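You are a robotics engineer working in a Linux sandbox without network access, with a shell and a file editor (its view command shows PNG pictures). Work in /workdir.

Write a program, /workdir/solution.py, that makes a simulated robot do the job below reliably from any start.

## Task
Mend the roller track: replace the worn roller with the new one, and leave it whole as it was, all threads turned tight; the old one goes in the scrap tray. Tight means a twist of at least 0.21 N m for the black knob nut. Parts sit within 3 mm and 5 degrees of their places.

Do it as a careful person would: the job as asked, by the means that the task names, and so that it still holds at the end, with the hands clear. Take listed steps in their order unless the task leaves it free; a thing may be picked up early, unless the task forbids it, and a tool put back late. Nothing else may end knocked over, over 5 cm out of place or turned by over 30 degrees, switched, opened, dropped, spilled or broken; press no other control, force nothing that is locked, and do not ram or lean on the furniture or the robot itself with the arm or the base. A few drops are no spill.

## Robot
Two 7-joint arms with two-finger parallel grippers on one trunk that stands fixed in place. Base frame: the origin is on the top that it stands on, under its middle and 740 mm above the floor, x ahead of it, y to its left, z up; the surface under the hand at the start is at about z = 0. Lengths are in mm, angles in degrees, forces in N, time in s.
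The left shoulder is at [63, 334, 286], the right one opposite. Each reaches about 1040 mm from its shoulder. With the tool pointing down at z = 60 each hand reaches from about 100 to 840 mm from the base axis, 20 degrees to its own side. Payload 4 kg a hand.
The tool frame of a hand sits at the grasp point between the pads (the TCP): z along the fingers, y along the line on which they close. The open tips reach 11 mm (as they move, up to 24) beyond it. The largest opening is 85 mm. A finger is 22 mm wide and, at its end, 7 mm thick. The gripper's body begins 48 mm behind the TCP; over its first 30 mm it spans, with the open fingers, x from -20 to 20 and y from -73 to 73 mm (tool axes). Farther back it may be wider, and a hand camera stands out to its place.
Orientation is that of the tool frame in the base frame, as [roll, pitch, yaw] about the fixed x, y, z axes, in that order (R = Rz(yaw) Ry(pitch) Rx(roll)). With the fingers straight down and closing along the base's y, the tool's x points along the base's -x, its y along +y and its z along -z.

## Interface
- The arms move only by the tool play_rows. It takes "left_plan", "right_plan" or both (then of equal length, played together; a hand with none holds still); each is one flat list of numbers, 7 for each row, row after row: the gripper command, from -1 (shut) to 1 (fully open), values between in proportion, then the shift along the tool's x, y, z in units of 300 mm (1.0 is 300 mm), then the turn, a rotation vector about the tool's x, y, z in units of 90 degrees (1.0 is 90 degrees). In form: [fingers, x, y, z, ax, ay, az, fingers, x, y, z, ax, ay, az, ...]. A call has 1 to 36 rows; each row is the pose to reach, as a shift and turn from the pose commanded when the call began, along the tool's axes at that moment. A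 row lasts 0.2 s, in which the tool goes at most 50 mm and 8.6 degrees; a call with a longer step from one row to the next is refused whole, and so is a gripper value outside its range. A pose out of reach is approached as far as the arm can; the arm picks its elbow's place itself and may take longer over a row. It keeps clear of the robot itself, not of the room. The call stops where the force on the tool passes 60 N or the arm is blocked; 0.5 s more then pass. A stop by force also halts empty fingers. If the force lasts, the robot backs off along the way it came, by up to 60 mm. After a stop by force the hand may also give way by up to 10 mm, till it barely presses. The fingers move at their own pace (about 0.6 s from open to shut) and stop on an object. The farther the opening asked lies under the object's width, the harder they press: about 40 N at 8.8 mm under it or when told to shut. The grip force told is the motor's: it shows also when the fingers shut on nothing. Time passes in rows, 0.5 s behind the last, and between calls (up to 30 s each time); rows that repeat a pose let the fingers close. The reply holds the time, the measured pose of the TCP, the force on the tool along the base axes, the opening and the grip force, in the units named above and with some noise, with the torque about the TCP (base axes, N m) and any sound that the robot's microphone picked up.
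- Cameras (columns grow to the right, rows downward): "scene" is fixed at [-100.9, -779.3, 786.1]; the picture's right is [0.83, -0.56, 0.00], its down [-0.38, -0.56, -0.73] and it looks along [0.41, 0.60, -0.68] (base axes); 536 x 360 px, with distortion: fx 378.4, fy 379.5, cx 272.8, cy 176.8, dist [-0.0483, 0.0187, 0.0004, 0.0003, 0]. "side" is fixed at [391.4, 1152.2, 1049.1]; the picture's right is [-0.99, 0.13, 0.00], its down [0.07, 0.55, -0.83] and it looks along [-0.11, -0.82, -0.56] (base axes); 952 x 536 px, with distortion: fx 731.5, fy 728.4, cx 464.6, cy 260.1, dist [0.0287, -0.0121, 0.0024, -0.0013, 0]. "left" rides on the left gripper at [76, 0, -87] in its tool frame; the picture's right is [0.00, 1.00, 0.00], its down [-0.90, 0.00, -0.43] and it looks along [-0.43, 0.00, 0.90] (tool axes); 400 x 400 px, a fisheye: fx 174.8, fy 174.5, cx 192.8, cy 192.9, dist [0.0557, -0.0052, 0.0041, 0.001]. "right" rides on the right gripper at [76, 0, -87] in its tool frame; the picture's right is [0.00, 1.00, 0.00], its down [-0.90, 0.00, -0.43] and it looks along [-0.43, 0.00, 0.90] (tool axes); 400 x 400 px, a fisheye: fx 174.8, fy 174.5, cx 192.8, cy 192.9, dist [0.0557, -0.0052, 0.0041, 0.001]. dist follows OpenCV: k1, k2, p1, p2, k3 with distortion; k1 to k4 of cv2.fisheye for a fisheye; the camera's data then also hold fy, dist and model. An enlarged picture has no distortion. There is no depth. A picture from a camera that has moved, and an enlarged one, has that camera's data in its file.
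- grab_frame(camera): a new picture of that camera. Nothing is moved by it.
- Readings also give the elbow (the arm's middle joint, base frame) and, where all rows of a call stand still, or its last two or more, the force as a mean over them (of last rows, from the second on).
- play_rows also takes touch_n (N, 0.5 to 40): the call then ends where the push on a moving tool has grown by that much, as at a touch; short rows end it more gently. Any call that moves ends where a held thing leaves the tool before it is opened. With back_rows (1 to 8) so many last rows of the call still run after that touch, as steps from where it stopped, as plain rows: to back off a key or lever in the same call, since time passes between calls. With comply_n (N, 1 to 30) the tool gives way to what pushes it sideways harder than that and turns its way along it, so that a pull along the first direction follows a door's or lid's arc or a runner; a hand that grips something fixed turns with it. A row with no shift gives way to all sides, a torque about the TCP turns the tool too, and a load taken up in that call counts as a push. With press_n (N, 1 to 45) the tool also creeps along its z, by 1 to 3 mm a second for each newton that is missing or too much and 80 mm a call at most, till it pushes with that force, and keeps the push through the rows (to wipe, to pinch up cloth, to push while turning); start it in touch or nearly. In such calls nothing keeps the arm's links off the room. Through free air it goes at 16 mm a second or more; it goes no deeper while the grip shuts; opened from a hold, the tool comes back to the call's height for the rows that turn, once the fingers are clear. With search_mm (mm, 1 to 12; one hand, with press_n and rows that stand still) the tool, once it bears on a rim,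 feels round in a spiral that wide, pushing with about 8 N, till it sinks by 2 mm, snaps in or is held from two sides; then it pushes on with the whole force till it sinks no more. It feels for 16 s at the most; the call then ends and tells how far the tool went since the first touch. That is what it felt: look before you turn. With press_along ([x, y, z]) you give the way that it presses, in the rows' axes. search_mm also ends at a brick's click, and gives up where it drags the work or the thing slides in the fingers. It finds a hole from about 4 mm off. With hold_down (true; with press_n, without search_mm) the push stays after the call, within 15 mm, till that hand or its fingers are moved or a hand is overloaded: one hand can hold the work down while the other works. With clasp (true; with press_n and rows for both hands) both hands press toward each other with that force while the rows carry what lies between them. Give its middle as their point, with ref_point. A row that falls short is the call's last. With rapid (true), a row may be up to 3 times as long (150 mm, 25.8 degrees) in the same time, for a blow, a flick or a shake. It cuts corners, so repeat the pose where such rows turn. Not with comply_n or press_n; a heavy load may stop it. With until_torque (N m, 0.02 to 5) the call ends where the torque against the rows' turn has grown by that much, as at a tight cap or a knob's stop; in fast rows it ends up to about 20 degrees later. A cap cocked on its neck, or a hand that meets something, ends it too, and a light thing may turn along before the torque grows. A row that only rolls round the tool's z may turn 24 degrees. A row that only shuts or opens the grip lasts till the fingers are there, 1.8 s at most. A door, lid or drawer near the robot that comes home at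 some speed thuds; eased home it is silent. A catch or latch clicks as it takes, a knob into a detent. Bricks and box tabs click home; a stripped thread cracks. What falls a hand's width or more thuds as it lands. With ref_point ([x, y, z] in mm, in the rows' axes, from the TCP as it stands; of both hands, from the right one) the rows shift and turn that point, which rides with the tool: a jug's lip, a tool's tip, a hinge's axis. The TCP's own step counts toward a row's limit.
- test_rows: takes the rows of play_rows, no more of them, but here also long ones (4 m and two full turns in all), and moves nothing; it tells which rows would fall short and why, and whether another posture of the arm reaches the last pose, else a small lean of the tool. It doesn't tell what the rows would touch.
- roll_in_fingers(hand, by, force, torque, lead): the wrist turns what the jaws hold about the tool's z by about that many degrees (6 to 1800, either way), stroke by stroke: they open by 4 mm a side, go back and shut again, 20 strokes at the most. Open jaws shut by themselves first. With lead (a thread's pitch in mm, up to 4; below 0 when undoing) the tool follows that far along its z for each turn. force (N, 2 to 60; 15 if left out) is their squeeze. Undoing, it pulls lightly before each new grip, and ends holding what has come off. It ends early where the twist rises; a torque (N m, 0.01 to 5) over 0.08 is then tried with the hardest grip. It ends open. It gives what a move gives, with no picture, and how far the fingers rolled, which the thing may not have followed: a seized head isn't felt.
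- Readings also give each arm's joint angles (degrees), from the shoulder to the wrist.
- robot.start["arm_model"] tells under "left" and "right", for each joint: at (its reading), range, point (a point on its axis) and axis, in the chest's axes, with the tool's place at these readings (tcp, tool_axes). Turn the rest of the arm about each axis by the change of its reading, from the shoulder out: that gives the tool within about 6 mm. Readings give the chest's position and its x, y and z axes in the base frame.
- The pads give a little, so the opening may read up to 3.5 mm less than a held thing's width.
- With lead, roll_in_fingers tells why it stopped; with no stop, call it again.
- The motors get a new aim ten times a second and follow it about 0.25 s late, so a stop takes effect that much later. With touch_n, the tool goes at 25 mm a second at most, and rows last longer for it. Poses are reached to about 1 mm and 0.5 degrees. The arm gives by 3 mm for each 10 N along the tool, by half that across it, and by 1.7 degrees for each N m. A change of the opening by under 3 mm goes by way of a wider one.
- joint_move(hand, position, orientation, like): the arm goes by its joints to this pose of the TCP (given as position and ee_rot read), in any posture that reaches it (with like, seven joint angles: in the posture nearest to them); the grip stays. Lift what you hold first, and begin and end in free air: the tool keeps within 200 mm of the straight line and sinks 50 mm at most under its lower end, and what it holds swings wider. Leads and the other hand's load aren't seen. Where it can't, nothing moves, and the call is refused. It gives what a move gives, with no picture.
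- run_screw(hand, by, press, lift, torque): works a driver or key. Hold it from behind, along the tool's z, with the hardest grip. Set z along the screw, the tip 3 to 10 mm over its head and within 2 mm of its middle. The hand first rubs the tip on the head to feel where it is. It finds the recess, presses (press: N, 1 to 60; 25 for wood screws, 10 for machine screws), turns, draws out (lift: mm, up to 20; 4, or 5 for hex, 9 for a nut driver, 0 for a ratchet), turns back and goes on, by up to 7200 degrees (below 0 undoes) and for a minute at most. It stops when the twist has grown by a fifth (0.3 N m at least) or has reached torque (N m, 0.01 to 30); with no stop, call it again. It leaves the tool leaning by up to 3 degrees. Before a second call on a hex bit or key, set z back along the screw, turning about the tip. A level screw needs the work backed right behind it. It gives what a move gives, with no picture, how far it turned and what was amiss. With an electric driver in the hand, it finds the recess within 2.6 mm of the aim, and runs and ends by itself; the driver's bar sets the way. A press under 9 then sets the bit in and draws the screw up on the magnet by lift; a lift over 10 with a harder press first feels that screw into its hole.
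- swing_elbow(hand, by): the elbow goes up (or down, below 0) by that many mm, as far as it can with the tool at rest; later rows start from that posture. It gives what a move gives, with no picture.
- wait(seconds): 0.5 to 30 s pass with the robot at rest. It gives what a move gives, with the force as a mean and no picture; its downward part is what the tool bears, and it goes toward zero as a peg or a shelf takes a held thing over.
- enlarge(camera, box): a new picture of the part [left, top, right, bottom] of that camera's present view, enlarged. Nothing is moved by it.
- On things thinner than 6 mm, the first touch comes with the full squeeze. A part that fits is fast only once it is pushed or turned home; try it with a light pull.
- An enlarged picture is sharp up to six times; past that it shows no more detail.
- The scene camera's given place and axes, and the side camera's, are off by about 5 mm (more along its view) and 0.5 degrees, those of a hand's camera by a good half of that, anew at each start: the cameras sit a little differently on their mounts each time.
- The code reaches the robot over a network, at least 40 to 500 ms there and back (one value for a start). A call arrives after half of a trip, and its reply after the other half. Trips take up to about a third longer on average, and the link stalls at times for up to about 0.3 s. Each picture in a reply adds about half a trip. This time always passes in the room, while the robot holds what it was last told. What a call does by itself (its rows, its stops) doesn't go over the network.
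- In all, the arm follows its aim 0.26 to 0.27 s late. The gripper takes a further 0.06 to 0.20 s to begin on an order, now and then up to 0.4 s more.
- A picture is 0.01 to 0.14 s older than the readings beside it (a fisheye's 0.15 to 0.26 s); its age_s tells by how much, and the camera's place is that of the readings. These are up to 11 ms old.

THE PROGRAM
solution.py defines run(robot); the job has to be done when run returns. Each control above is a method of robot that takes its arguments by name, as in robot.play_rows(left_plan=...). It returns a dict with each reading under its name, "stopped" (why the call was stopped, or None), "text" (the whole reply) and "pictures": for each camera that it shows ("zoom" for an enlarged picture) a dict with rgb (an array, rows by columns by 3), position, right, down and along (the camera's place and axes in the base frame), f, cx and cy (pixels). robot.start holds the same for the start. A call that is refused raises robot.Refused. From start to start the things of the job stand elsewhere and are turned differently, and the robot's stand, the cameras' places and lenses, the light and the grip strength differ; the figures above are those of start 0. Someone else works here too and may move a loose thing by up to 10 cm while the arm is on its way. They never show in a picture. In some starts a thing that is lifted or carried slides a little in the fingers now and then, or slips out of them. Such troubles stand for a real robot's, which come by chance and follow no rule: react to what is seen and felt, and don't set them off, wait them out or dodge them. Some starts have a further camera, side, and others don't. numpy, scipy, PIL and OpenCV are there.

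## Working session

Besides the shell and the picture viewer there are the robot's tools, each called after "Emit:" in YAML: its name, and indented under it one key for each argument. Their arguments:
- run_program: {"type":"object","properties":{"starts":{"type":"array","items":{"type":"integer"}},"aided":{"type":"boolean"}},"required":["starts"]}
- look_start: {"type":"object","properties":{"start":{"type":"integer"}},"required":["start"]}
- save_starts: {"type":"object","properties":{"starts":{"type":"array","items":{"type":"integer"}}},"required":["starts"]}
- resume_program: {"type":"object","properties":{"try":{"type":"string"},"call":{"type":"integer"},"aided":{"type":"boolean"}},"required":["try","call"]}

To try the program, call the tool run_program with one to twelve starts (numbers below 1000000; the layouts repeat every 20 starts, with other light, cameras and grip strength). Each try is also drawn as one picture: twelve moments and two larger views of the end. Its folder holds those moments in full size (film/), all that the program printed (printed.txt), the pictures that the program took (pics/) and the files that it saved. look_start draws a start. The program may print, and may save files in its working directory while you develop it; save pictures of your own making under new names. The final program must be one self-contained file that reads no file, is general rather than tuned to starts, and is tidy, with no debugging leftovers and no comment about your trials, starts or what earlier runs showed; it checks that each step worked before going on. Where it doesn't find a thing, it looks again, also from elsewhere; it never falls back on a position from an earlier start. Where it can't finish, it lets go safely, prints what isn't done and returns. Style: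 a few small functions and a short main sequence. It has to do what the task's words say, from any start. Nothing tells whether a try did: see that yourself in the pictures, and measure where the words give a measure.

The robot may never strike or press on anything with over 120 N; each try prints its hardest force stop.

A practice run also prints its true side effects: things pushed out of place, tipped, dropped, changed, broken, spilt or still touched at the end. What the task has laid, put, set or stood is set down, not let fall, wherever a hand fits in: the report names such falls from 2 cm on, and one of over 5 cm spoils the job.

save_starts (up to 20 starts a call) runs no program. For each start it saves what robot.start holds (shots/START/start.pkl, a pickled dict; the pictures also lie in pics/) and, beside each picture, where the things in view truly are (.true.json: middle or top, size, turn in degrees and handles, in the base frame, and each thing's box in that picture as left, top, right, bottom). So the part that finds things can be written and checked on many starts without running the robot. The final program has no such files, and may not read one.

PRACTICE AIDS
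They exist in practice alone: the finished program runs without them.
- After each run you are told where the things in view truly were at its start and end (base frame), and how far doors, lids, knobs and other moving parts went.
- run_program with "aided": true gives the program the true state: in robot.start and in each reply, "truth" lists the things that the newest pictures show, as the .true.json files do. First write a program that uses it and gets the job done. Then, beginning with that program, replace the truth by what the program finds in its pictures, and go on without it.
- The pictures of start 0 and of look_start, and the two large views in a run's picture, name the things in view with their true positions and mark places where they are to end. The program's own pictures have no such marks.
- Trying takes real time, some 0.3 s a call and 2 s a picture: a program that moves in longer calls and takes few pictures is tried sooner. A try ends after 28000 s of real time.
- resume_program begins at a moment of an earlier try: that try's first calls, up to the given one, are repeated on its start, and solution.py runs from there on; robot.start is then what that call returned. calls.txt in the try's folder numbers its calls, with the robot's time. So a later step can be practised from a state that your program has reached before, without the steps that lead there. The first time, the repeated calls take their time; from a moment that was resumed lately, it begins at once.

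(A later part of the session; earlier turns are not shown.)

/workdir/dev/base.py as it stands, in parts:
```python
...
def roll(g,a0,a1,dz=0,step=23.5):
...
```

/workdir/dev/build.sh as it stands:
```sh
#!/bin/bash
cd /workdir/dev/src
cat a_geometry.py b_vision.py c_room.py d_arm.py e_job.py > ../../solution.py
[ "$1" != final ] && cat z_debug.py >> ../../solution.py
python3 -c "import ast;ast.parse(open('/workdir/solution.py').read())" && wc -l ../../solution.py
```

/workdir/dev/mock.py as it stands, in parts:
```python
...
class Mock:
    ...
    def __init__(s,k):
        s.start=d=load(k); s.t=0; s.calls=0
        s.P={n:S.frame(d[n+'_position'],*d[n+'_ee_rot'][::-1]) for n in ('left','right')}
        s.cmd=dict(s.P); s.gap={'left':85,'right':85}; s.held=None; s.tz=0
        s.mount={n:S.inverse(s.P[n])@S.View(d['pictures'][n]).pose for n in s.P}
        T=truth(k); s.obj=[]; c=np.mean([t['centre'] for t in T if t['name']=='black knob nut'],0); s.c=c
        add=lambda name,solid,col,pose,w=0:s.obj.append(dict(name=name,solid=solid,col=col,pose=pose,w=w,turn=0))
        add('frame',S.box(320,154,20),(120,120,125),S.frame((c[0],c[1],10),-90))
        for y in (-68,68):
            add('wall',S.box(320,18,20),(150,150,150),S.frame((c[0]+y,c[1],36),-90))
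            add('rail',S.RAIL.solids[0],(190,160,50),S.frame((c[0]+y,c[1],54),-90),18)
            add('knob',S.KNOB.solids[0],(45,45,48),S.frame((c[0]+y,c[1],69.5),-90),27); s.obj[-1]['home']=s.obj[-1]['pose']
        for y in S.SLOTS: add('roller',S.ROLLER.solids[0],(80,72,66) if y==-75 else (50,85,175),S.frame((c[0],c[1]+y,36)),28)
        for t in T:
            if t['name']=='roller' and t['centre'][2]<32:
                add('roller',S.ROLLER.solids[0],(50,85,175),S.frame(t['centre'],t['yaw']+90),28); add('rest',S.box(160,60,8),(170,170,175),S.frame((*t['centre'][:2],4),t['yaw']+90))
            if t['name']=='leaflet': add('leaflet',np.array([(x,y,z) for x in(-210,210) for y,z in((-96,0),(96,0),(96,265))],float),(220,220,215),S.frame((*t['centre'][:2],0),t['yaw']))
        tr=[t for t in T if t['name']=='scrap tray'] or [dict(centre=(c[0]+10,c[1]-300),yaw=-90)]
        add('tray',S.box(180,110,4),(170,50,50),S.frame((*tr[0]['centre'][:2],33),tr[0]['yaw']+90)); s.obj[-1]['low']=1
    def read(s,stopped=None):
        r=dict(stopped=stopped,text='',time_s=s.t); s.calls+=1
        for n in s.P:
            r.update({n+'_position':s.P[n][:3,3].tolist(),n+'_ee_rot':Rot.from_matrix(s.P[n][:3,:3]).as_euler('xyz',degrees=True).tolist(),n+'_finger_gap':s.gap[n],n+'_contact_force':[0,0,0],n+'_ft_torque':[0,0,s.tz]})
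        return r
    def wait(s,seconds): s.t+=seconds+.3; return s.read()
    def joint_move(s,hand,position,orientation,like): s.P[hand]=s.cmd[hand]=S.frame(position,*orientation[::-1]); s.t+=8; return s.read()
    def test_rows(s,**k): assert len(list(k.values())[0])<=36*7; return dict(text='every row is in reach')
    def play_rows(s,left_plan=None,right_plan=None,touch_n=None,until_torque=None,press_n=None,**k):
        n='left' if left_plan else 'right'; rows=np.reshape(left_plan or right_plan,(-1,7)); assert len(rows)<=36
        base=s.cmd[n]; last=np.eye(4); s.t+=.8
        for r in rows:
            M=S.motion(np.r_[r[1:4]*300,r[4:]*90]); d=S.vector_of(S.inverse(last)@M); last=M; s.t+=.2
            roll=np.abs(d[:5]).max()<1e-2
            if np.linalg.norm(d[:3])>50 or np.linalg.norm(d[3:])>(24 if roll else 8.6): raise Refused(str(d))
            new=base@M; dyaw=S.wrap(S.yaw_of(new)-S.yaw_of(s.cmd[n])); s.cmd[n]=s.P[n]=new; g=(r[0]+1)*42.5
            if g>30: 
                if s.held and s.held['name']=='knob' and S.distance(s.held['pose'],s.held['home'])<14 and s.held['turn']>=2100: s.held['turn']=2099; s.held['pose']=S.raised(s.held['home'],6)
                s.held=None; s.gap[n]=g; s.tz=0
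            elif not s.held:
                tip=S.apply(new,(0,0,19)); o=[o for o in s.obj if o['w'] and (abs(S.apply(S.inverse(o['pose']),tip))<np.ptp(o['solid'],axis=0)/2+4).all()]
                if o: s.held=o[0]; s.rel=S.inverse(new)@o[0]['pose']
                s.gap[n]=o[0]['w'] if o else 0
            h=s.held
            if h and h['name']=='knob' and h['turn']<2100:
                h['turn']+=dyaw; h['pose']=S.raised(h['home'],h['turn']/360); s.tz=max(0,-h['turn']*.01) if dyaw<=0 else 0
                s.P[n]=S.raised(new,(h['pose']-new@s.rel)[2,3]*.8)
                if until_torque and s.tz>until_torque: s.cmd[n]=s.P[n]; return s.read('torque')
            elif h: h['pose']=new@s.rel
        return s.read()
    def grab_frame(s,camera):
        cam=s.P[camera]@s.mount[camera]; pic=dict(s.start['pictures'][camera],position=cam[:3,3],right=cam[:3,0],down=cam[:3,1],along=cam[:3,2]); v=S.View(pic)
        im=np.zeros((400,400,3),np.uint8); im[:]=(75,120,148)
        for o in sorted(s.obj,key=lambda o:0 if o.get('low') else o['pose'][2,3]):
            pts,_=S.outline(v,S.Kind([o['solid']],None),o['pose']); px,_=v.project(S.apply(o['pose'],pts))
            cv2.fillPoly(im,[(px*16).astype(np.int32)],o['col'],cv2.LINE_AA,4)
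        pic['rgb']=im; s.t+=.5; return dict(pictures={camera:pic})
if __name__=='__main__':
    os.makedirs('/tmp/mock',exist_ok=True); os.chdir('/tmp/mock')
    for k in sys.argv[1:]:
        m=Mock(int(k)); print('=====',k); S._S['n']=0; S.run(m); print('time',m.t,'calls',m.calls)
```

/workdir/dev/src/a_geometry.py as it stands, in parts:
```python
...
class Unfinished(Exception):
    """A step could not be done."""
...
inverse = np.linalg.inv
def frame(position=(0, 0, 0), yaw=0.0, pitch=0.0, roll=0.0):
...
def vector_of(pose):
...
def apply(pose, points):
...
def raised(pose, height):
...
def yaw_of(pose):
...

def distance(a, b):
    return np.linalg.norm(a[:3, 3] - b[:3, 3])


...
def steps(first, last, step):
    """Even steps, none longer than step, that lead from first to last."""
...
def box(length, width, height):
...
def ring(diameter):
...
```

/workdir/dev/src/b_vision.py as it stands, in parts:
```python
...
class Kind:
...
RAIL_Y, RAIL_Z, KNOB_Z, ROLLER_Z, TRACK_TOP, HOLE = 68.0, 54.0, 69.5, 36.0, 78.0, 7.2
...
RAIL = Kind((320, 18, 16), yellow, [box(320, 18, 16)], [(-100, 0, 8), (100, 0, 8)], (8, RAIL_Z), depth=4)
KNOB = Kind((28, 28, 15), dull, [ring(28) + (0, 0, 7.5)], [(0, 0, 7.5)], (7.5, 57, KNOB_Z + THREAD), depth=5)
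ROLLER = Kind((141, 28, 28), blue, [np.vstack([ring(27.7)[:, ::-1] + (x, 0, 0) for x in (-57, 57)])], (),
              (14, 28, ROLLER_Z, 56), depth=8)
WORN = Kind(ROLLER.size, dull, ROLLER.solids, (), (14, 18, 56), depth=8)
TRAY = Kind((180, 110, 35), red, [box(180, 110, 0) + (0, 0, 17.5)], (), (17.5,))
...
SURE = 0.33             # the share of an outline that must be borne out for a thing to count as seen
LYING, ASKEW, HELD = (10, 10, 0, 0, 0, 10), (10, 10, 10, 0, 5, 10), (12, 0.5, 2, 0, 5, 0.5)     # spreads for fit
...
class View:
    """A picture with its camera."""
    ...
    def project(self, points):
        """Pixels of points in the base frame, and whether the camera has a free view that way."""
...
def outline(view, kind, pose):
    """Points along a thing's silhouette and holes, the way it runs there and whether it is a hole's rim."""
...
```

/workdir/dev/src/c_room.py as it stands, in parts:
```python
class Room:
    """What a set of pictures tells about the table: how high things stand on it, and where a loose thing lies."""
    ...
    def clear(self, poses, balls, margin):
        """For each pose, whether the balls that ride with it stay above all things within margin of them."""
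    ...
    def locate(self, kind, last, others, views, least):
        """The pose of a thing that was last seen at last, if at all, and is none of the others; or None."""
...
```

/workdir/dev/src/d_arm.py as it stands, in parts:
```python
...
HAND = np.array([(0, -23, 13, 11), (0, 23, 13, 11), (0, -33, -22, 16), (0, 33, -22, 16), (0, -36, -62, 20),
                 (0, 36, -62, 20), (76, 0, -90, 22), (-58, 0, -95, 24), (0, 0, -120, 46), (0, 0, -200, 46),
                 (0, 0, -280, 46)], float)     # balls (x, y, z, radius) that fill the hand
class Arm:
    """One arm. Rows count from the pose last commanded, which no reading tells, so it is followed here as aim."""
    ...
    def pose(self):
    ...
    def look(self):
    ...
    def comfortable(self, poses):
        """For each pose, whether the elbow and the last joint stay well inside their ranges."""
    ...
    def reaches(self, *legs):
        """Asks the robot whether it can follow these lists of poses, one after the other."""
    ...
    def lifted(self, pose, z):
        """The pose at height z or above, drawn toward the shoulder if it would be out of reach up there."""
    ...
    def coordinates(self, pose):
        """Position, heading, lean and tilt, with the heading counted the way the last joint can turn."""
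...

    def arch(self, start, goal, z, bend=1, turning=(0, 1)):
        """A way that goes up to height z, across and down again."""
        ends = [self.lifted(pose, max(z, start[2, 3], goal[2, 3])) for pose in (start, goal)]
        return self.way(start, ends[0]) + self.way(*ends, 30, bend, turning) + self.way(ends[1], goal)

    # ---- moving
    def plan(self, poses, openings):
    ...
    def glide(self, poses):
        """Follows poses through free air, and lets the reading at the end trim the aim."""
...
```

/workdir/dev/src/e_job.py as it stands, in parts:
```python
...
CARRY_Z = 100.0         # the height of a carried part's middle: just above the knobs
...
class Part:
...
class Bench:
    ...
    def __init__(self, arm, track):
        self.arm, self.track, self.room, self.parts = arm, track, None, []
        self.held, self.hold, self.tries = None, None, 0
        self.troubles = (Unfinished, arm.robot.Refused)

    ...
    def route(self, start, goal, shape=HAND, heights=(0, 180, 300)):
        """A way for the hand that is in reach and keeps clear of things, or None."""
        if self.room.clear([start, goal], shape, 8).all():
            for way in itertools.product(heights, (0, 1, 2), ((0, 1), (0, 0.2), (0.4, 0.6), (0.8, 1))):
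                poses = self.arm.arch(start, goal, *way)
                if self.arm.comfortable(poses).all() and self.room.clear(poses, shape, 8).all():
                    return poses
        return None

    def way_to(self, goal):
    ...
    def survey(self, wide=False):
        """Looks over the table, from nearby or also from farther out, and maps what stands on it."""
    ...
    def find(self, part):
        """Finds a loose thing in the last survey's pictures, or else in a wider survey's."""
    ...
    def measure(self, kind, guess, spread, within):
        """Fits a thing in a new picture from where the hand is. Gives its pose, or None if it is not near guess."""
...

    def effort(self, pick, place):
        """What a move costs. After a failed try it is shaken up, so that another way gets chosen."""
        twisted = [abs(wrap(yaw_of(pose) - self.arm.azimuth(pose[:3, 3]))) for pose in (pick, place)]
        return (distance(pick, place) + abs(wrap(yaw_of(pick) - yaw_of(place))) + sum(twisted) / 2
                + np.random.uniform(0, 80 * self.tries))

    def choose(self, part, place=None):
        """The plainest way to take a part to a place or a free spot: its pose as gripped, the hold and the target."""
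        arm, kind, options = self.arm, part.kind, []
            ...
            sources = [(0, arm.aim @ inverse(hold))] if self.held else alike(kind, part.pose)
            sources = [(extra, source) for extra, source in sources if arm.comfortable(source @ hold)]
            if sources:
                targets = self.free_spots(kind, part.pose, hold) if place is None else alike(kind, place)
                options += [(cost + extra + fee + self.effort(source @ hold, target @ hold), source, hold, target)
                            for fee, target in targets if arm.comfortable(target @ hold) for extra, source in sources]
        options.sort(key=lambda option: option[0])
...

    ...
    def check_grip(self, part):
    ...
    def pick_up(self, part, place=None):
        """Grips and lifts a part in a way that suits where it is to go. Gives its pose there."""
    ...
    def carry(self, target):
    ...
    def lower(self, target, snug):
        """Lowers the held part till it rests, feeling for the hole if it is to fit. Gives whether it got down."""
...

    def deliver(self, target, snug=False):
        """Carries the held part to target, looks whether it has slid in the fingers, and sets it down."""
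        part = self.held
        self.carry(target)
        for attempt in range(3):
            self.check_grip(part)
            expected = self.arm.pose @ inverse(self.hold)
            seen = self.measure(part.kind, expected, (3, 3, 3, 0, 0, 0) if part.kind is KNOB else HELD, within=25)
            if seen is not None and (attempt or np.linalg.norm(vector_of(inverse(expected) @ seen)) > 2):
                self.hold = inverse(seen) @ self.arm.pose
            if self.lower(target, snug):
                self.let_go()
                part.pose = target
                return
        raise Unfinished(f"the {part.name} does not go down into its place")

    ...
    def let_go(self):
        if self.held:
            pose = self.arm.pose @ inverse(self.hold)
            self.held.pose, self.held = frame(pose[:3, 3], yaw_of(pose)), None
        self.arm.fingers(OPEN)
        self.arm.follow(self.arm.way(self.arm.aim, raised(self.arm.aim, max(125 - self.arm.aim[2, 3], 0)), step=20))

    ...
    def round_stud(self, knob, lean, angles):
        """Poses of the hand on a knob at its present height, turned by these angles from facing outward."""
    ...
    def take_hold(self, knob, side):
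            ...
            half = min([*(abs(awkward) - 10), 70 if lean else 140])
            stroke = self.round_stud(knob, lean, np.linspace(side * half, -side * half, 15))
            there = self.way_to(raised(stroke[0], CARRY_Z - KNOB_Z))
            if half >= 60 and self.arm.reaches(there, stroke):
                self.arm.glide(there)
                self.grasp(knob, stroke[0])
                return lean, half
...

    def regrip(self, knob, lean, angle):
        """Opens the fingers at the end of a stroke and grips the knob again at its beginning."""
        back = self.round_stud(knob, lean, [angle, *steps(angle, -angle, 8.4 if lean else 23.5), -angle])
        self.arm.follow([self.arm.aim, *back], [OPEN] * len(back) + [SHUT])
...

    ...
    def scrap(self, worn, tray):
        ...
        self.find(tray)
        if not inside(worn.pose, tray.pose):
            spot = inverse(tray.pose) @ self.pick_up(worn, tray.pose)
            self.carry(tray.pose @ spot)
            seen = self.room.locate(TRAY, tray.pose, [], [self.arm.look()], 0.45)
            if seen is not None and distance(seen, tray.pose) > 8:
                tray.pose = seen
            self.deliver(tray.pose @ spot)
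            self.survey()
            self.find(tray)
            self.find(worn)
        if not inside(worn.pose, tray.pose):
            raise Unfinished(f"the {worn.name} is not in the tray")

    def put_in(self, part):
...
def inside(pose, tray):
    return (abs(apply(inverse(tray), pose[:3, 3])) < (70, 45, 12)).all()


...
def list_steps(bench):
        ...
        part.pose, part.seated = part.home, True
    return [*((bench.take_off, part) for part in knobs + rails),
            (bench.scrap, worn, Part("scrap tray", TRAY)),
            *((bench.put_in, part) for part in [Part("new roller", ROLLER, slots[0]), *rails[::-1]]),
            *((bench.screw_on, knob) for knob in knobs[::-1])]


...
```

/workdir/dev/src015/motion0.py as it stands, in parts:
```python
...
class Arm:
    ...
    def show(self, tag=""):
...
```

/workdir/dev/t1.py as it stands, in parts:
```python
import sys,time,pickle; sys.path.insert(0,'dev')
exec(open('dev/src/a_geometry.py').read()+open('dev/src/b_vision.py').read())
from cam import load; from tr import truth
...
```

```bash
cd /workdir/dev; python3 - <<'EOF'
s=open('src/e_job.py').read()
def rep(a,b):
    global s
    assert s.count(a)==1,(s.count(a),a)
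    s=s.replace(a,b)
rep("self.held, self.hold, self.tries = None, None, 0","self.held, self.hold, self.tries, self.dice = None, None, 0, np.random.default_rng(0)")
rep("np.random.uniform(0, 80 * self.tries)","self.dice.uniform(0, 80 * self.tries)")
rep('''            sources = [(extra, source) for extra, source in sources if arm.comfortable(source @ hold)]
''','''            sources = [(extra, source) for extra, source in sources
                       if arm.comfortable(source @ hold) and self.room.clear([raised(source @ hold, 25)], HAND[4:], 0)]
''')
rep('''    def deliver(self, target, snug=False):
        """Carries the held part to target, looks whether it has slid in the fingers, and sets it down."""
        part = self.held
        self.carry(target)
        for attempt in range(3):
            self.check_grip(part)
            expected = self.arm.pose @ inverse(self.hold)
            seen = self.measure(part.kind, expected, (3, 3, 3, 0, 0, 0) if part.kind is KNOB else HELD, within=25)
            if seen is not None and (attempt or np.linalg.norm(vector_of(inverse(expected) @ seen)) > 2):
                self.hold = inverse(seen) @ self.arm.pose
            if self.lower(target, snug):
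                self.let_go()
                part.pose = target
                return
''','''    def allow_for_slide(self, least):
        """Looks how the held part lies in the fingers, and goes by that if it is off by more than least."""
        kind, expected = self.held.kind, self.arm.pose @ inverse(self.hold)
        seen = self.measure(kind, expected, (3, 3, 3, 0, 0, 0) if kind is KNOB else HELD, within=25)
        if seen is not None and np.linalg.norm(vector_of(inverse(expected) @ seen)) > least:
            self.hold = inverse(seen) @ self.arm.pose

    def deliver(self, target, snug=False):
        """Carries the held part to target and sets it down."""
        part = self.held
        self.carry(target)
        for least in (2, 0, 0):
            self.check_grip(part)
            if snug:
                self.allow_for_slide(least)
            if self.lower(target, snug):
                self.let_go()
                part.pose = levelled(target)
                return
''')
rep('''            pose = self.arm.pose @ inverse(self.hold)
            self.held.pose, self.held = frame(pose[:3, 3], yaw_of(pose)), None
''','''            self.held.pose, self.held = levelled(self.arm.pose @ inverse(self.hold)), None
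''')
rep('''[angle, *steps(angle, -angle, 8.4 if lean else 23.5), -angle])''','''[angle, *steps(angle, -angle, 8.4 if lean else 23.5), -angle, -angle])''')
rep('''            stroke = self.round_stud(knob, lean, np.linspace(side * half, -side * half, 15))
            there = self.way_to(raised(stroke[0], CARRY_Z - KNOB_Z))
            if half >= 60 and self.arm.reaches(there, stroke):
                self.arm.glide(there)
''','''            stroke = self.round_stud(knob, lean, np.linspace(side * half, -side * half, 15))
            over = raised(stroke[0], CARRY_Z - KNOB_Z)
            if half >= 60 and self.arm.reaches(self.way_to(over), stroke):
                self.arm.glide(self.way_to(over))
''')
rep('''        if not inside(worn.pose, tray.pose):
            spot = inverse(tray.pose) @ self.pick_up(worn, tray.pose)
            self.carry(tray.pose @ spot)
            seen = self.room.locate(TRAY, tray.pose, [], [self.arm.look()], 0.45)
            if seen is not None and distance(seen, tray.pose) > 8:
                tray.pose = seen
            self.deliver(tray.pose @ spot)
            self.survey()
            self.find(tray)
            self.find(worn)
        if not inside(worn.pose, tray.pose):
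            raise Unfinished(f"the {worn.name} is not in the tray")
''','''        if inside(worn.pose, tray.pose):
            return
        spot = inverse(tray.pose) @ self.pick_up(worn, tray.pose)
        self.carry(tray.pose @ spot)
        seen = self.room.locate(TRAY, tray.pose, [], [self.arm.look()], 0.45)
        if seen is not None and distance(seen, tray.pose) > 8:
            tray.pose = seen
        self.deliver(tray.pose @ spot)
        views = [self.arm.look()]
        if not inside(*(self.room.locate(part.kind, part.pose, [], views, SURE) for part in (worn, tray))):
            raise Unfinished(f"the {worn.name} is not seen in the tray")
''')
rep('''    return (abs(apply(inverse(tray), pose[:3, 3])) < (70, 45, 12)).all()''','''    return pose is not None and tray is not None and (abs(apply(inverse(tray), pose[:3, 3])) < (70, 45, 12)).all()''')
rep('''    return [*((bench.take_off, part) for part in knobs + rails),
            (bench.scrap, worn, Part("scrap tray", TRAY)),
            *((bench.put_in, part) for part in [Part("new roller", ROLLER, slots[0]), *rails[::-1]]),
''','''    new, tray = Part("new roller", ROLLER, slots[0]), Part("scrap tray", TRAY)
    bench.survey()
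    bench.find(new)
    bench.find(tray)
    return [*((bench.take_off, part) for part in knobs + rails),
            (bench.scrap, worn, tray),
            *((bench.put_in, part) for part in [new, *rails[::-1]]),
''')
open('src/e_job.py','w').write(s)
s=open('src/a_geometry.py').read()
rep('''def distance(''','''def levelled(pose):
    return frame(pose[:3, 3], yaw_of(pose))


def distance(''')
open('src/a_geometry.py','w').write(s)
EOF
cat > src/z_debug.py <<'EOF'

# ======================= DEV ONLY =======================
import pickle, functools, traceback, builtins
np.set_printoptions(precision=1, suppress=True, linewidth=200)
_S = dict(n=0, arm=None, truth=None, quiet=0, log=[], short=[])
def _log(*a): _S['log'].append(' '.join(map(str, a)))
def print(*a): _log(_t(), '!!', *a); _S['short'].append(_t() + ' ' + ' '.join(map(str, a))[:150])
def _pp(p): return 'None' if p is None else str(np.r_[p[:3, 3], Rotation.from_matrix(p[:3, :3]).as_euler('ZYX', degrees=True)])
def _t(): return '%6.1f' % (_S['arm'].reading['time_s'] if _S['arm'] else 0)
def _look(self):
    r = self.robot.grab_frame(camera=self.side); _S['truth'] = r.get('truth'); _S['n'] += 1
    pickle.dump(dict(pic=r['pictures'][self.side], truth=r.get('truth'), corr=self.correction, tool=self.pose, gap=self.read('finger_gap')), open('v%03d.pkl' % _S['n'], 'wb'))
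    return View(r['pictures'][self.side], self.correction, self.read('finger_gap'))
Arm.look = _look
_follow = Arm.follow
def _f(self, poses, openings=None, **o):
    _S['arm'] = self
    ok = _follow(self, poses, openings, **o); r = self.reading; n = self.side
    snd = [l for l in r['text'].split('\n') if 'sound' in l or 'hear' in l or 'short' in l or 'reach' in l]
    if o or not ok or snd:
        _log(_t(), '   f', len(poses), list(o), self.coordinates(self.pose), 'lag', (poses[-1] - self.pose)[:3, 3], 'F', r[n + '_contact_force'], 'Tz', r[n + '_ft_torque'][2], 'gap', r[n + '_finger_gap'], r.get(n + '_grasp_force'),
             'J', np.round(r[n + '_joint angles']).astype(int), (r['stopped'] or '')[:130], snd or '')
    return ok
Arm.follow = _f
_names = {id(RAIL): 'guide rail', id(KNOB): 'black knob nut', id(ROLLER): 'roller', id(WORN): 'worn roller', id(TRAY): 'scrap tray'}
def _true(kind, pose):
    T = [t for t in _S['truth'] or [] if t['name'] == _names.get(id(kind)) and 'centre' in t]
    t = min(T, key=lambda t: np.linalg.norm(t['centre'] - pose[:3, 3])) if T and pose is not None else None
    return t and ('TRUE', t['centre'], t['yaw'], t['tilt'])
_fit = fit
def fit(views, kind, pose, spread, mount_spread=(0,) * 6):
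    out = _fit(views, kind, pose, spread, mount_spread)
    if not _S['quiet'] or (_S['quiet'] == 1):
        _log(_t(), '  fit v%03d' % _S['n'], _names.get(id(kind), 'track'), 'guess', _pp(pose), '->', _pp(out[0]), 'sup %.2f' % out[2], _true(kind, out[0]), vector_of(out[1]).round(2).tolist() if any(mount_spread) else '')
    if _S['quiet']: _S['quiet'] += 1
    return out
_locate = Room.locate
def _lc(self, kind, last, *a):
    _S['quiet'] = 1
    try: out = _locate(self, kind, last, *a)
    finally: k, _S['quiet'] = _S['quiet'] - 1, 0
    _log(_t(), '  locate', _names[id(kind)], k, 'fits ->', _pp(out), _true(kind, out))
    return out
Room.locate = _lc
def _trace(cls, name, show=None):
    f = getattr(cls, name)
    @functools.wraps(f)
    def g(self, *a, **k):
        label = a[0].name if a and isinstance(a[0], Part) else ''
        if show is None: _log(_t(), '>', name, label, k or '')
        out = f(self, *a, **k)
        if show: _log(_t(), ' ', name, label, show(self, a, out))
        return out
    setattr(cls, name, g)
for _n in ('take_off', 'scrap', 'put_in', 'screw_on', 'survey', 'recover'): _trace(Bench, _n)
_trace(Bench, 'choose', lambda s, a, o: 'pick %s place %s target %s' % (s.arm.coordinates(o[0] @ o[1]), s.arm.coordinates(o[2] @ o[1]), _pp(o[2])))
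_trace(Bench, 'take_hold', lambda s, a, o: o)
_trace(Bench, 'run_down', lambda s, a, o: (o, round(a[0].turns)))
_trace(Bench, 'lower', lambda s, a, o: o)
_trace(Arm, 'twist', lambda s, a, o: '%.2f' % o)
_trace(Arm, 'take_posture', lambda s, a, o: (s.side, o, s.read('joint angles').round()))
_reaches = Arm.reaches
def _r(self, *legs):
    ok = _reaches(self, *legs)
    if not ok:
        q = [pose for leg in legs for pose in leg[::-(len(leg) * len(legs) // 36 + 1)][::-1]]
        _log('     unreachable', self.coordinates(legs[0][-1]), self.coordinates(q[-1]), len(q), self.robot.test_rows(**self.plan(q, [self.opening] * 36))['text'][:260].replace('\n', ' '))
    return ok
Arm.reaches = _r
_run = run
def run(robot):
    try: _run(robot)
    except Exception: _log(traceback.format_exc()); _S['short'].append(traceback.format_exc()[-400:])
    open('log.txt', 'w').write('\n'.join(_S['log']) + '\n')
    builtins.print('\n'.join(_S['short'][-6:]), '\nEND', _t(), 'searches', sum('search_mm' in l for l in _S['log']))
EOF
python3 - <<'EOF'
s=open('/workdir/dev/mock.py').read()
def rep(a,b):
    global s
    assert s.count(a)==1,(s.count(a),a)
    s=s.replace(a,b)
rep("add('knob',S.KNOB.solids[0],","add('knob',np.vstack([S.ring(28)+(0,0,7.5),S.ring(26)+(0,0,0)]),")
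rep("        for y in S.SLOTS:","        add('mat',S.box(880,2000,0),(75,120,148),S.frame((325,c[1]+390,-0.01))); s.obj[-1]['low']=2\n        add('other',S.box(250,400,30),(150,110,80),S.frame((280,c[1]+700,15)))\n        for y in S.SLOTS:")
rep("n+'_ft_torque':[0,0,s.tz]}","n+'_ft_torque':[0,0,s.tz],n+'_joint angles':[np.degrees(np.arctan2(s.P[n][1,3]+330,s.P[n][0,3]-60))]*7}")
rep("im[:]=(75,120,148)","im[:]=(110,110,110)")
rep("0 if o.get('low') else o['pose'][2,3]):","-o['low'] if o.get('low') else o['pose'][2,3]):")
rep("""            pts,_=S.outline(v,S.Kind([o['solid']],None),o['pose']); px,_=v.project(S.apply(o['pose'],pts))
            cv2.fillPoly(im,[(px*16).astype(np.int32)],o['col'],cv2.LINE_AA,4)""","""            rays=S.apply(o['pose'],o['solid'])-v.pose[:3,3]; cs=o['solid'][cv2.convexHull((rays[:,:2]/np.maximum(-rays[:,2:],1)).astype(np.float32),returnPoints=False).ravel()]
            pts=np.vstack([np.linspace(a,b,30) for a,b in zip(cs,np.roll(cs,-1,0))]); px,_=v.project(S.apply(o['pose'],pts))
            cv2.fillPoly(im,[(px*64+24).astype(np.int32)],o['col'],8,4)
            for h in {'rail':S.RAIL.holes,'knob':S.KNOB.holes}.get(o['name'],()):
                cv2.fillPoly(im,[(v.project(S.apply(o['pose'],S.ring(7.2)+h))[0]*64+24).astype(np.int32)],(10,10,10),8,4)""")
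rep("np.zeros((400,400,3),np.uint8)","np.zeros((1600,1600,3),np.uint8)")
rep("pic['rgb']=im;","pic['rgb']=cv2.resize(im,(400,400),interpolation=cv2.INTER_AREA);")
rep("if until_torque and s.tz>until_torque","if until_torque and s.tz>until_torque")
rep("""        m=Mock(int(k)); print('=====',k); S._S['n']=0; S.run(m); print('time',m.t,'calls',m.calls)""","""        import time; t=time.time(); os.makedirs(f'/tmp/mock/{k}',exist_ok=True); os.chdir(f'/tmp/mock/{k}')
        m=Mock(int(k)); print('=====',k); S._S.update(n=0,log=[],short=[]); S.run(m); print('time %.0f calls %d real %.0f'%(m.t,m.calls,time.time()-t))""")
rep("    os.makedirs('/tmp/mock',exist_ok=True); os.chdir('/tmp/mock')\n","")
s=s.replace('h[\'turn\']<2100','h[\'turn\']<2160').replace(">=2100: s.held['turn']=2099",">=2160: s.held['turn']=2159")
open('/workdir/dev/mock.py','w').write(s)
EOF
./build.sh; OMP_NUM_THREADS=1 python3 mock.py 0; cut -c1-200 /tmp/mock/0/log.txt | grep -v "   f " | head -70
```

```text
1034 ../../solution.py
===== 0
 556.4 Trouble: the new roller is no longer where it was.
 602.4 Trouble: the new roller is no longer where it was.
 648.4 Trouble: the new roller is no longer where it was.
 694.4 Trouble: the new roller is no longer where it was.
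 740.6 Trouble: the new roller is no longer where it was.
 743.1 Stopped, as a step went wrong again and again. Not done: put in the new roller, put in the far rail, put in the near rail, screw on the far knob, scre 
END  743.1 searches 0
time 743 calls 191 real 33
   9.0   take_posture  ('left', True, array([84., 84., 84., 84., 84., 84., 84.]))
  18.4   take_posture  ('right', True, array([28., 28., 28., 28., 28., 28., 28.]))
  36.1   fit v004 track guess [ 292. -212.   54.  -88.    0.    0.] -> [ 290. -210.   54.  -90.    0.    0.] sup 0.95 None [-0.02, -0.08, 0.07, -0.02, 0.01, -0.0]
  36.1 > survey  
  48.6   fit v007 roller guess [252. 112.  14.   4.   0.   0.] -> [256.4 105.8  14.    1.2   0.    0. ] sup 0.41 None 
  48.6   locate roller 8 fits -> [256.  105.9  28.    1.    0.    0. ] None
  48.6   fit v007 scrap tray guess [ 296.  -512.    17.5    0.     0.     0. ] -> [ 300.  -510.    17.5    0.     0.     0. ] sup 0.94 None 
  48.6   locate scrap tray 5 fits -> [ 300.  -510.    17.5    0.     0.     0. ] None
  48.6 > survey  {'wide': False}
  58.5 > take_off near knob 
  66.4   take_hold near knob (10, np.int64(70))
 216.6   choose near knob pick [ 221.3 -207.7  120.1  106.5   10.    -0. ] place [220.   -5.7  27.6  90.   10.   -0. ] target [220.   -8.    7.5  90.    0.    0. ]
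 228.0   lower  True
 231.0 > survey  {'wide': False}
 242.0 > take_off far knob 
 250.1   take_hold far knob (0, 140)
 308.7   choose far knob pick [ 358.  -210.   118.5  161.9    0.    -0. ] place [352.  16.  26.  90.   0.  -0.] target [352.   16.    7.5  90.    0.    0. ]
 320.5   lower  True
 323.5 > survey  {'wide': False}
 334.3 > take_off near rail 
 334.3   choose near rail pick [ 222.  -206.5   75.5   90.    15.    -0. ] place [ 139.5 -620.    29.5   -0.    15.    -0. ] target [ 136. -620.    8.  180.    0.    0.]
 340.8   fit v017 guide rail guess [ 222. -210.   54.  -90.    0.    0.] -> [ 222.  -210.1   54.   -90.     0.     0. ] sup 1.00 None 
 346.3   fit v018 guide rail guess [ 222.  -210.1   54.   -90.     0.     0. ] -> [ 222.  -210.    54.3  -90.     0.    -0. ] sup 1.00 None 
 363.0   lower  True
 366.0 > survey  {'wide': False}
 377.4 > take_off far rail 
 377.4   choose far rail pick [ 358.  -210.    73.5   90.     0.    -0. ] place [ 352.  -692.    27.5   -0.     0.    -0. ] target [ 352. -692.    8.  180.    0.    0.]
 382.3   fit v022 guide rail guess [ 358. -210.   54.  -90.    0.    0.] -> [ 358. -210.   54.  -90.    0.    0.] sup 1.00 None 
 387.8   fit v023 guide rail guess [ 358. -210.   54.  -90.    0.    0.] -> [ 358.  -210.2   54.   -90.     0.4    0. ] sup 1.00 None 
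 406.1   lower  True
 409.1 > survey  {'wide': False}
 420.7 > scrap worn roller 
 420.7   fit v026 scrap tray guess [ 300.  -510.    17.5    0.     0.     0. ] -> [ 300.  -510.    17.5    0.     0.     0. ] sup 0.94 None 
 420.7   locate scrap tray 1 fits -> [ 300.  -510.    17.5    0.     0.     0. ] None
 420.7   choose worn roller pick [ 292.8 -285.    53.3   -0.    12.    -0. ] place [ 302.8 -510.    34.8    0.    12.    -0. ] target [ 300.  -510.    17.5    0.     0.     0. ]
 436.8   fit v027 scrap tray guess [ 300.  -510.    17.5    0.     0.     0. ] -> [ 300.2 -510.    17.5    0.     0.     0. ] sup 0.74 None 
 436.8   locate scrap tray 1 fits -> [ 300.2 -510.    17.5    0.     0.     0. ] None
 446.9   lower  True
 449.7   fit v028 worn roller guess [ 300.  -510.    17.5    0.     0.     0. ] -> [ 304.3 -510.    17.5    0.     0.     0. ] sup 0.86 None 
 449.7   locate worn roller 1 fits -> [ 304.3 -510.    17.5    0.     0.     0. ] None
 449.7   fit v028 scrap tray guess [ 300.  -510.    17.5    0.     0.     0. ] -> [ 300.2 -510.    17.5    0.     0.     0. ] sup 1.00 None 
 449.7   locate scrap tray 1 fits -> [ 300.2 -510.    17.5    0.     0.     0. ] None
 449.7 > survey  {'wide': False}
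 461.6   fit v031 roller guess [256.  105.9  28.    1.    0.    0. ] -> [256.  105.9  28.    1.    0.    0. ] sup 1.00 None 
 461.6   locate roller 1 fits -> [256.  105.9  28.    1.    0.    0. ] None
 461.6 > put_in new roller 
 461.6   choose new roller pick [258.8 105.9  45.3   1.   12.   -0. ] place [ 292.8 -285.    53.3   -0.    12.    -0. ] target [ 290. -285.   36.   -0.    0.    0.]
 466.5   fit v032 roller guess [256.  105.9  28.    1.    0.    0. ] -> [255.8 106.   28.    1.    0.    0. ] sup 1.00 None 
 473.0   fit v033 roller guess [255.8 106.   28.    1.    0.    0. ] -> [256.3 106.   28.3   1.   -0.1   0. ] sup 1.00 None 
 481.5   fit v034 roller guess [ 290. -285.  100.   -0.   -0.   -0.] -> [ 290.4 -285.   100.3   -0.1   -0.1   -0. ] sup 1.00 None 
 488.6   lower  True
 491.2   fit v035 roller guess [ 290. -285.   36.   -0.    0.    0.] -> [ 307.3 -285.    36.    -0.     0.     0. ] sup 0.57 None 
 491.2 !! Trouble: the new roller is not seen in its place.
 491.2 > recover  
 493.7 > survey  {'wide': False}
 505.1   fit v038 roller guess [ 290. -285.   36.   -0.    0.    0.] -> [ 290.4 -283.6   36.    -0.2    0.     0. ] sup 0.54 None 
 505.1   locate roller 9 fits -> [ 290.5 -285.    31.    -0.1   -0.2    0. ] None
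 505.1 > put_in new roller 
 505.1   choose new roller pick [ 295.1 -285.    48.8   -0.1   19.8    0. ] place [ 294.6 -285.    53.8   -0.    20.    -0. ] target [ 290. -285.   36.   -0.    0.    0.]
 510.4   fit v039 roller guess [ 290.5 -285.    31.    -0.1   -0.2    0. ] -> [ 306.1 -285.    31.    -0.    -0.2    0. ] sup 0.43 None 
 510.4 !! Trouble: the new roller is no longer where it was.
 510.4 > recover  
 512.9 > survey  {'wide': True}
 551.1   fit v046 roller guess [ 290.5 -285.    31.    -0.1   -0.2    0. ] -> [ 290.8 -285.    31.    -0.    -0.2   -0. ] sup 0.84 None 
 551.1   locate roller 1 fits -> [ 290.8 -285.    31.    -0.    -0.2   -0. ] None
 551.1 > put_in new roller 
 551.1   choose new roller pick [ 293.6 -285.    48.2   -0.    11.8   -0. ] place [ 292.8 -285.    53.3   -0.    12.    -0. ] target [ 290. -285.   36.   -0.    0.    0.]
 556.4   fit v047 roller guess [ 290.8 -285.    31.    -0.    -0.2   -0. ] -> [ 303.3 -285.    31.    -0.    -0.2   -0. ] sup 0.57 None 
 556.4 !! Trouble: the new roller is no longer where it was.
 556.4 > recover  
```

```bash
cd /workdir/dev; sed -i "s/add('wall',S.box(320,18,20),(150,150,150),S.frame((c\[0\]+y,c\[1\],36),-90))/add('wall',S.box(320,18,20)+(0,0,6),(150,150,150),S.frame((c[0]+y,c[1],30),-90))/" mock.py
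(OMP_NUM_THREADS=1 python3 mock.py 0 1 2 3 4 5 6 7 8 9 > /tmp/mA.txt 2>&1 &  OMP_NUM_THREADS=1 python3 mock.py 10 11 12 13 14 15 16 17 18 19 > /tmp/mB.txt 2>&1; wait); cat /tmp/mA.txt /tmp/mB.txt | cut -c1-200
```

```text
===== 0
 881.1 Trouble: the near rail is no longer where it was.
 933.3 Trouble: the near rail is no longer where it was.
 985.5 Trouble: the near rail is no longer where it was.
1037.7 Trouble: the near rail is no longer where it was.
1089.9 Trouble: the near rail is no longer where it was.
1092.4 Stopped, as a step went wrong again and again. Not done: put in the near rail, screw on the far knob, screw on the near knob. 
END 1092.4 searches 0
time 1092 calls 282 real 56
===== 1
 713.9 Trouble: the near rail is no longer where it was.
 756.5 Trouble: the near rail is no longer where it was.
 799.3 Trouble: the near rail is no longer where it was.
 842.3 Trouble: the near rail is no longer where it was.
 885.3 Trouble: the near rail is no longer where it was.
 887.8 Stopped, as a step went wrong again and again. Not done: put in the near rail, screw on the far knob, screw on the near knob. 
END  887.8 searches 0
time 888 calls 238 real 47
===== 2
 573.8 Trouble: the far rail is no longer where it was.
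 626.2 Trouble: the far rail is no longer where it was.
 678.6 Trouble: the far rail is no longer where it was.
 731.0 Trouble: the far rail is no longer where it was.
 783.4 Trouble: the far rail is no longer where it was.
 785.9 Stopped, as a step went wrong again and again. Not done: put in the far rail, put in the near rail, screw on the far knob, screw on the near knob. 
END  785.9 searches 0
time 786 calls 208 real 41
===== 3
 502.8 Trouble: the far rail is no longer where it was.
 524.4 Trouble: the far rail is no longer where it was.
 597.7 Trouble: the far rail is not seen in its place.
 662.6 Trouble: the far rail is not seen in its place.
 746.2 Trouble: the near rail is not seen in its place.
 785.5 Trouble: the near rail is not seen in its place. 
END 1110.5 searches 0
time 1111 calls 308 real 68
===== 4
 804.8 Trouble: the near rail is no longer where it was.
 849.0 Trouble: the near rail is no longer where it was.
 893.2 Trouble: the near rail is no longer where it was.
 937.4 Trouble: the near rail is no longer where it was.
1180.3 Trouble: the near knob is not in the fingers.
1207.9 Trouble: the near knob is not in the fingers. 
END 1439.6 searches 0
time 1440 calls 383 real 63
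===== 5
 613.7 Trouble: the far rail is not seen in its place.
 670.6 Trouble: the near rail is no longer where it was.
 697.8 Trouble: the near rail is no longer where it was.
 754.2 Trouble: the near rail is no longer where it was.
 810.6 Trouble: the near rail is no longer where it was.
 867.2 Trouble: the near rail is no longer where it was. 
END 1282.2 searches 0
time 1282 calls 338 real 52
===== 6
 677.3 Trouble: the near rail is no longer where it was.
 721.7 Trouble: the near rail is no longer where it was.
 766.3 Trouble: the near rail is no longer where it was.
 810.7 Trouble: the near rail is no longer where it was.
 855.3 Trouble: the near rail is no longer where it was.
 857.8 Stopped, as a step went wrong again and again. Not done: put in the near rail, screw on the far knob, screw on the near knob. 
END  857.8 searches 0
time 858 calls 233 real 57
===== 7
 537.2 Trouble: there is no way to move the new roller.
 572.9 Trouble: there is no way to move the new roller.
 610.6 Trouble: there is no way to move the new roller.
 648.3 Trouble: there is no way to move the new roller.
 686.0 Trouble: there is no way to move the new roller.
 688.5 Stopped, as a step went wrong again and again. Not done: put in the new roller, put in the far rail, put in the near rail, screw on the far knob, scre 
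END  688.5 searches 0
time 689 calls 181 real 31
===== 8
 747.7 Trouble: the near rail is no longer where it was.
 793.9 Trouble: the near rail is no longer where it was.
 841.1 Trouble: the near rail is no longer where it was.
 887.3 Trouble: the near rail is no longer where it was.
 934.1 Trouble: the near rail is no longer where it was.
 936.6 Stopped, as a step went wrong again and again. Not done: put in the near rail, screw on the far knob, screw on the near knob. 
END  936.6 searches 0
time 937 calls 245 real 51
===== 9
 733.8 Trouble: the near rail is no longer where it was.
 788.0 Trouble: the near rail is no longer where it was.
 842.2 Trouble: the near rail is no longer where it was.
 898.6 Trouble: the near rail is no longer where it was.
 952.8 Trouble: the near rail is no longer where it was.
 955.3 Stopped, as a step went wrong again and again. Not done: put in the near rail, screw on the far knob, screw on the near knob. 
END  955.3 searches 0
time 955 calls 254 real 46
===== 10
 651.2 Trouble: the far rail is not seen in its place.
 716.7 Trouble: the far rail is not seen in its place.
 776.6 Trouble: the near rail is no longer where it was.
 797.2 Trouble: the near rail is no longer where it was.
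 839.4 Trouble: the near rail is no longer where it was.
 881.6 Trouble: the near rail is no longer where it was. 
END 1282.4 searches 0
time 1282 calls 352 real 58
===== 11
 678.6 Trouble: the far rail is no longer where it was.
 733.8 Trouble: the far rail is no longer where it was.
 789.0 Trouble: the far rail is no longer where it was.
 842.2 Trouble: the far rail is no longer where it was.
 894.8 Trouble: the far rail is no longer where it was.
 897.3 Stopped, as a step went wrong again and again. Not done: put in the far rail, put in the near rail, screw on the far knob, screw on the near knob. 
END  897.3 searches 0
time 897 calls 233 real 44
===== 12
 669.0 Trouble: the far rail is not seen in its place.
 726.1 Trouble: the near rail is no longer where it was.
 747.1 Trouble: the near rail is no longer where it was.
 789.7 Trouble: the near rail is no longer where it was.
 832.3 Trouble: the near rail is no longer where it was.
 874.9 Trouble: the near rail is no longer where it was. 
END 1289.9 searches 0
time 1290 calls 354 real 55
===== 13
 825.8 Trouble: the near rail is no longer where it was.
 876.6 Trouble: the near rail is no longer where it was.
 927.4 Trouble: the near rail is no longer where it was.
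 978.2 Trouble: the near rail is no longer where it was.
1029.0 Trouble: the near rail is no longer where it was.
1031.5 Stopped, as a step went wrong again and again. Not done: put in the near rail, screw on the far knob, screw on the near knob. 
END 1031.5 searches 0
time 1032 calls 274 real 59
===== 14
 605.1 Trouble: the far rail is no longer where it was.
 647.3 Trouble: the far rail is no longer where it was.
 689.5 Trouble: the far rail is no longer where it was.
 731.7 Trouble: the far rail is no longer where it was.
 774.7 Trouble: the far rail is no longer where it was.
 777.2 Stopped, as a step went wrong again and again. Not done: put in the far rail, put in the near rail, screw on the far knob, screw on the near knob. 
END  777.2 searches 0
time 777 calls 206 real 34
===== 15
 399.2 Trouble: the new roller is not seen in its place.
 439.7 Trouble: the new roller is not seen in its place.
 522.1 Trouble: the far rail is not seen in its place.
 560.8 Trouble: the far rail is not seen in its place.
 637.8 Trouble: the near rail is not seen in its place.
 676.3 Trouble: the near rail is not seen in its place. 
END  994.3 searches 0
time 994 calls 288 real 53
===== 16
 400.0 Trouble: the new roller is not seen in its place.
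 440.9 Trouble: the new roller is not seen in its place.
 524.5 Trouble: the far rail is not seen in its place.
 563.8 Trouble: the far rail is not seen in its place.
 647.4 Trouble: the near rail is not seen in its place.
 686.7 Trouble: the near rail is not seen in its place. 
END 1010.9 searches 0
time 1011 calls 288 real 66
===== 17
 734.0 Trouble: the near rail is no longer where it was.
 788.2 Trouble: the near rail is no longer where it was.
 842.4 Trouble: the near rail is no longer where it was.
 898.8 Trouble: the near rail is no longer where it was.
 953.4 Trouble: the near rail is no longer where it was.
 955.9 Stopped, as a step went wrong again and again. Not done: put in the near rail, screw on the far knob, screw on the near knob. 
END  955.9 searches 0
time 956 calls 254 real 51
===== 18
 494.0 Trouble: the far rail is no longer where it was.
 514.6 Trouble: the far rail is no longer where it was.
 584.9 Trouble: the far rail is not seen in its place.
 648.6 Trouble: the far rail is not seen in its place.
 727.2 Trouble: the near rail is not seen in its place.
 765.7 Trouble: the near rail is not seen in its place. 
END 1085.5 searches 0
time 1086 calls 308 real 65
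===== 19
 723.4 Trouble: the near rail is no longer where it was.
 773.6 Trouble: the near rail is no longer where it was.
 824.0 Trouble: the near rail is no longer where it was.
 874.4 Trouble: the near rail is no longer where it was.
 924.8 Trouble: the near rail is no longer where it was.
 927.3 Stopped, as a step went wrong again and again. Not done: put in the near rail, screw on the far knob, screw on the near knob. 
END  927.3 searches 0
time 927 calls 248 real 47
```

```bash
cd /tmp/mock; grep -B12 -A6 -m1 '!!' 0/log.txt | grep -v "   f " | cut -c1-190; echo; grep -B8 -A3 -m1 '!!' 16/log.txt | grep -v "   f "| cut -c1-190; echo; grep -B8 -m1 '!!' 7/log.txt | grep -v "   f "| cut -c1-190
```

```text
 461.6   fit v031 roller guess [256.  105.9  28.    1.    0.    0. ] -> [256.  105.9  28.    1.    0.    0. ] sup 1.00 None 
 461.6   locate roller 1 fits -> [256.  105.9  28.    1.    0.    0. ] None
 461.6 > put_in new roller 
 461.6   choose new roller pick [258.8 105.9  45.3   1.   12.   -0. ] place [ 292.8 -285.    53.3   -0.    12.    -0. ] target [ 290. -285.   36.   -0.    0.    0.]
 466.5   fit v032 roller guess [256.  105.9  28.    1.    0.    0. ] -> [255.8 106.   28.    1.    0.    0. ] sup 1.00 None 
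 473.0   fit v033 roller guess [255.8 106.   28.    1.    0.    0. ] -> [256.3 106.   28.3   1.   -0.1   0. ] sup 1.00 None 
 481.5   fit v034 roller guess [ 290. -285.  100.   -0.   -0.   -0.] -> [ 290.4 -285.   100.3   -0.1   -0.1   -0. ] sup 1.00 None 
 488.6   lower  True
 491.2   fit v035 roller guess [ 290. -285.   36.   -0.    0.    0.] -> [ 295. -285.   36.   -0.    0.    0.] sup 0.86 None 
 491.2 !! Trouble: the new roller is not seen in its place.
 491.2 > recover  
 493.7 > survey  {'wide': False}
 505.1   fit v038 roller guess [ 290. -285.   36.   -0.    0.    0.] -> [ 290.5 -283.6   36.    -0.2    0.     0. ] sup 0.54 None 
 505.1   locate roller 9 fits -> [ 290.3 -285.    31.1   -0.1    0.1   -0. ] None
 505.1 > put_in new roller 
 505.1   choose new roller pick [ 294.9 -285.    48.9   -0.1   20.1   -0. ] place [ 294.6 -285.    53.8   -0.    20.    -0. ] target [ 290. -285.   36.   -0.    0.    0.]

 375.5   fit v032 roller guess [131.6 213.9  28.    1.    0.    0. ] -> [131.8 214.   28.    1.    0.    0. ] sup 1.00 None 
 382.0   fit v033 roller guess [131.8 214.   28.    1.    0.    0. ] -> [132.1 214.   28.3   1.   -0.3  -0. ] sup 0.50 None 
 390.3   fit v034 roller guess [ 240. -135.  100.    0.   -0.   -0.] -> [ 240.3 -135.   100.3    0.    -0.2   -0. ] sup 1.00 None 
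 397.4   lower  True
 400.0   fit v035 roller guess [ 240. -135.   36.    0.    0.    0.] -> [ 244. -135.   36.    0.    0.    0.] sup 0.86 None 
 400.0 !! Trouble: the new roller is not seen in its place.
 400.0 > recover  
 402.5 > survey  {'wide': False}
 413.9   fit v038 roller guess [ 240. -135.   36.    0.    0.    0.] -> [ 240.5 -133.5   36.     0.1    0.     0. ] sup 0.50 None 

 471.5   fit v028 worn roller guess [ 250.  -510.    17.5    0.     0.     0. ] -> [ 254.4 -510.    17.5    0.     0.     0. ] sup 0.86 None 
 471.5   locate worn roller 1 fits -> [ 254.4 -510.    17.5    0.     0.     0. ] None
 471.5   fit v028 scrap tray guess [ 250.  -510.    17.5    0.     0.     0. ] -> [ 250.2 -510.    17.5   -0.     0.     0. ] sup 1.00 None 
 471.5   locate scrap tray 1 fits -> [ 250.2 -510.    17.5   -0.     0.     0. ] None
 471.5 > survey  {'wide': False}
 483.6   fit v031 roller guess [158.8  26.8  28.   13.    0.    0. ] -> [158.8  26.8  28.   13.    0.    0. ] sup 1.00 None 
 483.6   locate roller 1 fits -> [158.8  26.8  28.   13.    0.    0. ] None
 483.6 > put_in new roller 
 483.6 !! Trouble: there is no way to move the new roller.
```

```bash
cd /workdir/dev; python3 - <<'EOF'
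def edit(path, *pairs):
    s=open(path).read()
    for a,b in pairs:
        assert s.count(a)==1,(s.count(a),a)
        s=s.replace(a,b)
    open(path,'w').write(s)
open('ed.py','w').write('''def edit(path, *pairs):
    s=open(path).read()
    for a,b in pairs:
        assert s.count(a)==1,(s.count(a),a)
        s=s.replace(a,b)
    open(path,'w').write(s)
''')
edit('src/d_arm.py',('''    def arch(self, start, goal, z, bend=1, turning=(0, 1)):
        """A way that goes up to height z, across and down again."""
        ends = [self.lifted(pose, max(z, start[2, 3], goal[2, 3])) for pose in (start, goal)]
        return self.way(start, ends[0]) + self.way(*ends, 30, bend, turning) + self.way(ends[1], goal)
''','''    def arch(self, start, goal, z, bend=1, turning=(0, 1), allowed=any):
        """A way that goes up to height z, across and down again; None if the part across is not allowed."""
        ends = [self.lifted(pose, max(z, start[2, 3], goal[2, 3])) for pose in (start, goal)]
        across = self.way(*ends, 30, bend, turning)
        return self.way(start, ends[0]) + across + self.way(ends[1], goal) if allowed(across) else None
'''.replace('allowed=any','allowed=len')))
edit('src/e_job.py',('''        if self.room.clear([start, goal], shape, 8).all():
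            for way in itertools.product(heights, (0, 1, 2), ((0, 1), (0, 0.2), (0.4, 0.6), (0.8, 1))):
                poses = self.arm.arch(start, goal, *way)
                if self.arm.comfortable(poses).all() and self.room.clear(poses, shape, 8).all():
                    return poses
        return None
''','''        def allowed(poses):
            return self.arm.comfortable(poses).all() and self.room.clear(poses, shape, 8).all()

        ways = itertools.product(heights, (0, 1, 2), ((0, 1), (0, 0.2), (0.4, 0.6), (0.8, 1)))
        return next(filter(None, (self.arm.arch(start, goal, *way, allowed) for way in ways)), None)
'''),
('''            sources = [(extra, source) for extra, source in sources
                       if arm.comfortable(source @ hold) and self.room.clear([raised(source @ hold, 25)], HAND[4:], 0)]
''','''            sources = [(extra, source) for extra, source in sources if self.fits(source @ hold)]
'''),
("for fee, target in targets if arm.comfortable(target @ hold) for","for fee, target in targets if self.fits(target @ hold) for"),
('''    def effort(''','''    def fits(self, pose):
        """Whether the arm can take this pose at a part, with the hand's body clear of the tall things about."""
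        return self.arm.comfortable([pose, raised(pose, 30)]).all() and self.room.clear([raised(pose, 25)], HAND[4:], 0)

    def effort('''))
edit('mock.py',("""        return s.read()
    def grab""","""        h=s.held
        if touch_n and h and s.cmd[n][2,3]<base[2,3]-10:
            s.cmd[n]=s.P[n]=S.raised(s.P[n],5); h['pose']=S.raised(h['pose'],5); return s.read('touch')
        return s.read()
    def grab"""))
EOF
./build.sh; cat > mockall.sh <<'EOF'
cd /workdir/dev
(OMP_NUM_THREADS=1 python3 mock.py 0 1 2 3 4 5 6 7 8 9 > /tmp/mA.txt 2>&1 &  OMP_NUM_THREADS=1 python3 mock.py 10 11 12 13 14 15 16 17 18 19 > /tmp/mB.txt 2>&1; wait); cat /tmp/mA.txt /tmp/mB.txt | grep -v '^END' | grep -v '^ *$' | cut -c1-160 | uniq -f1
EOF
bash mockall.sh
```

```text
1037 ../../solution.py
===== 0
time 921 calls 248 real 33
===== 1
time 948 calls 260 real 36
===== 2
time 777 calls 216 real 31
===== 3
time 775 calls 216 real 34
===== 4
time 967 calls 263 real 29
===== 5
time 950 calls 257 real 29
===== 6
time 768 calls 216 real 29
===== 7
time 945 calls 254 real 27
===== 8
time 934 calls 254 real 31
===== 9
time 933 calls 260 real 30
===== 10
time 913 calls 248 real 40
===== 11
time 942 calls 260 real 36
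===== 12
time 938 calls 260 real 31
===== 13
 483.4 Trouble: the new roller is not gripped where it should be.
 512.7 Trouble: the new roller is not gripped where it should be. 
time 1015 calls 283 real 41
===== 14
time 944 calls 259 real 27
===== 15
time 765 calls 216 real 30
===== 16
time 768 calls 216 real 29
===== 17
time 945 calls 262 real 28
===== 18
time 763 calls 216 real 29
===== 19
time 928 calls 255 real 32
```

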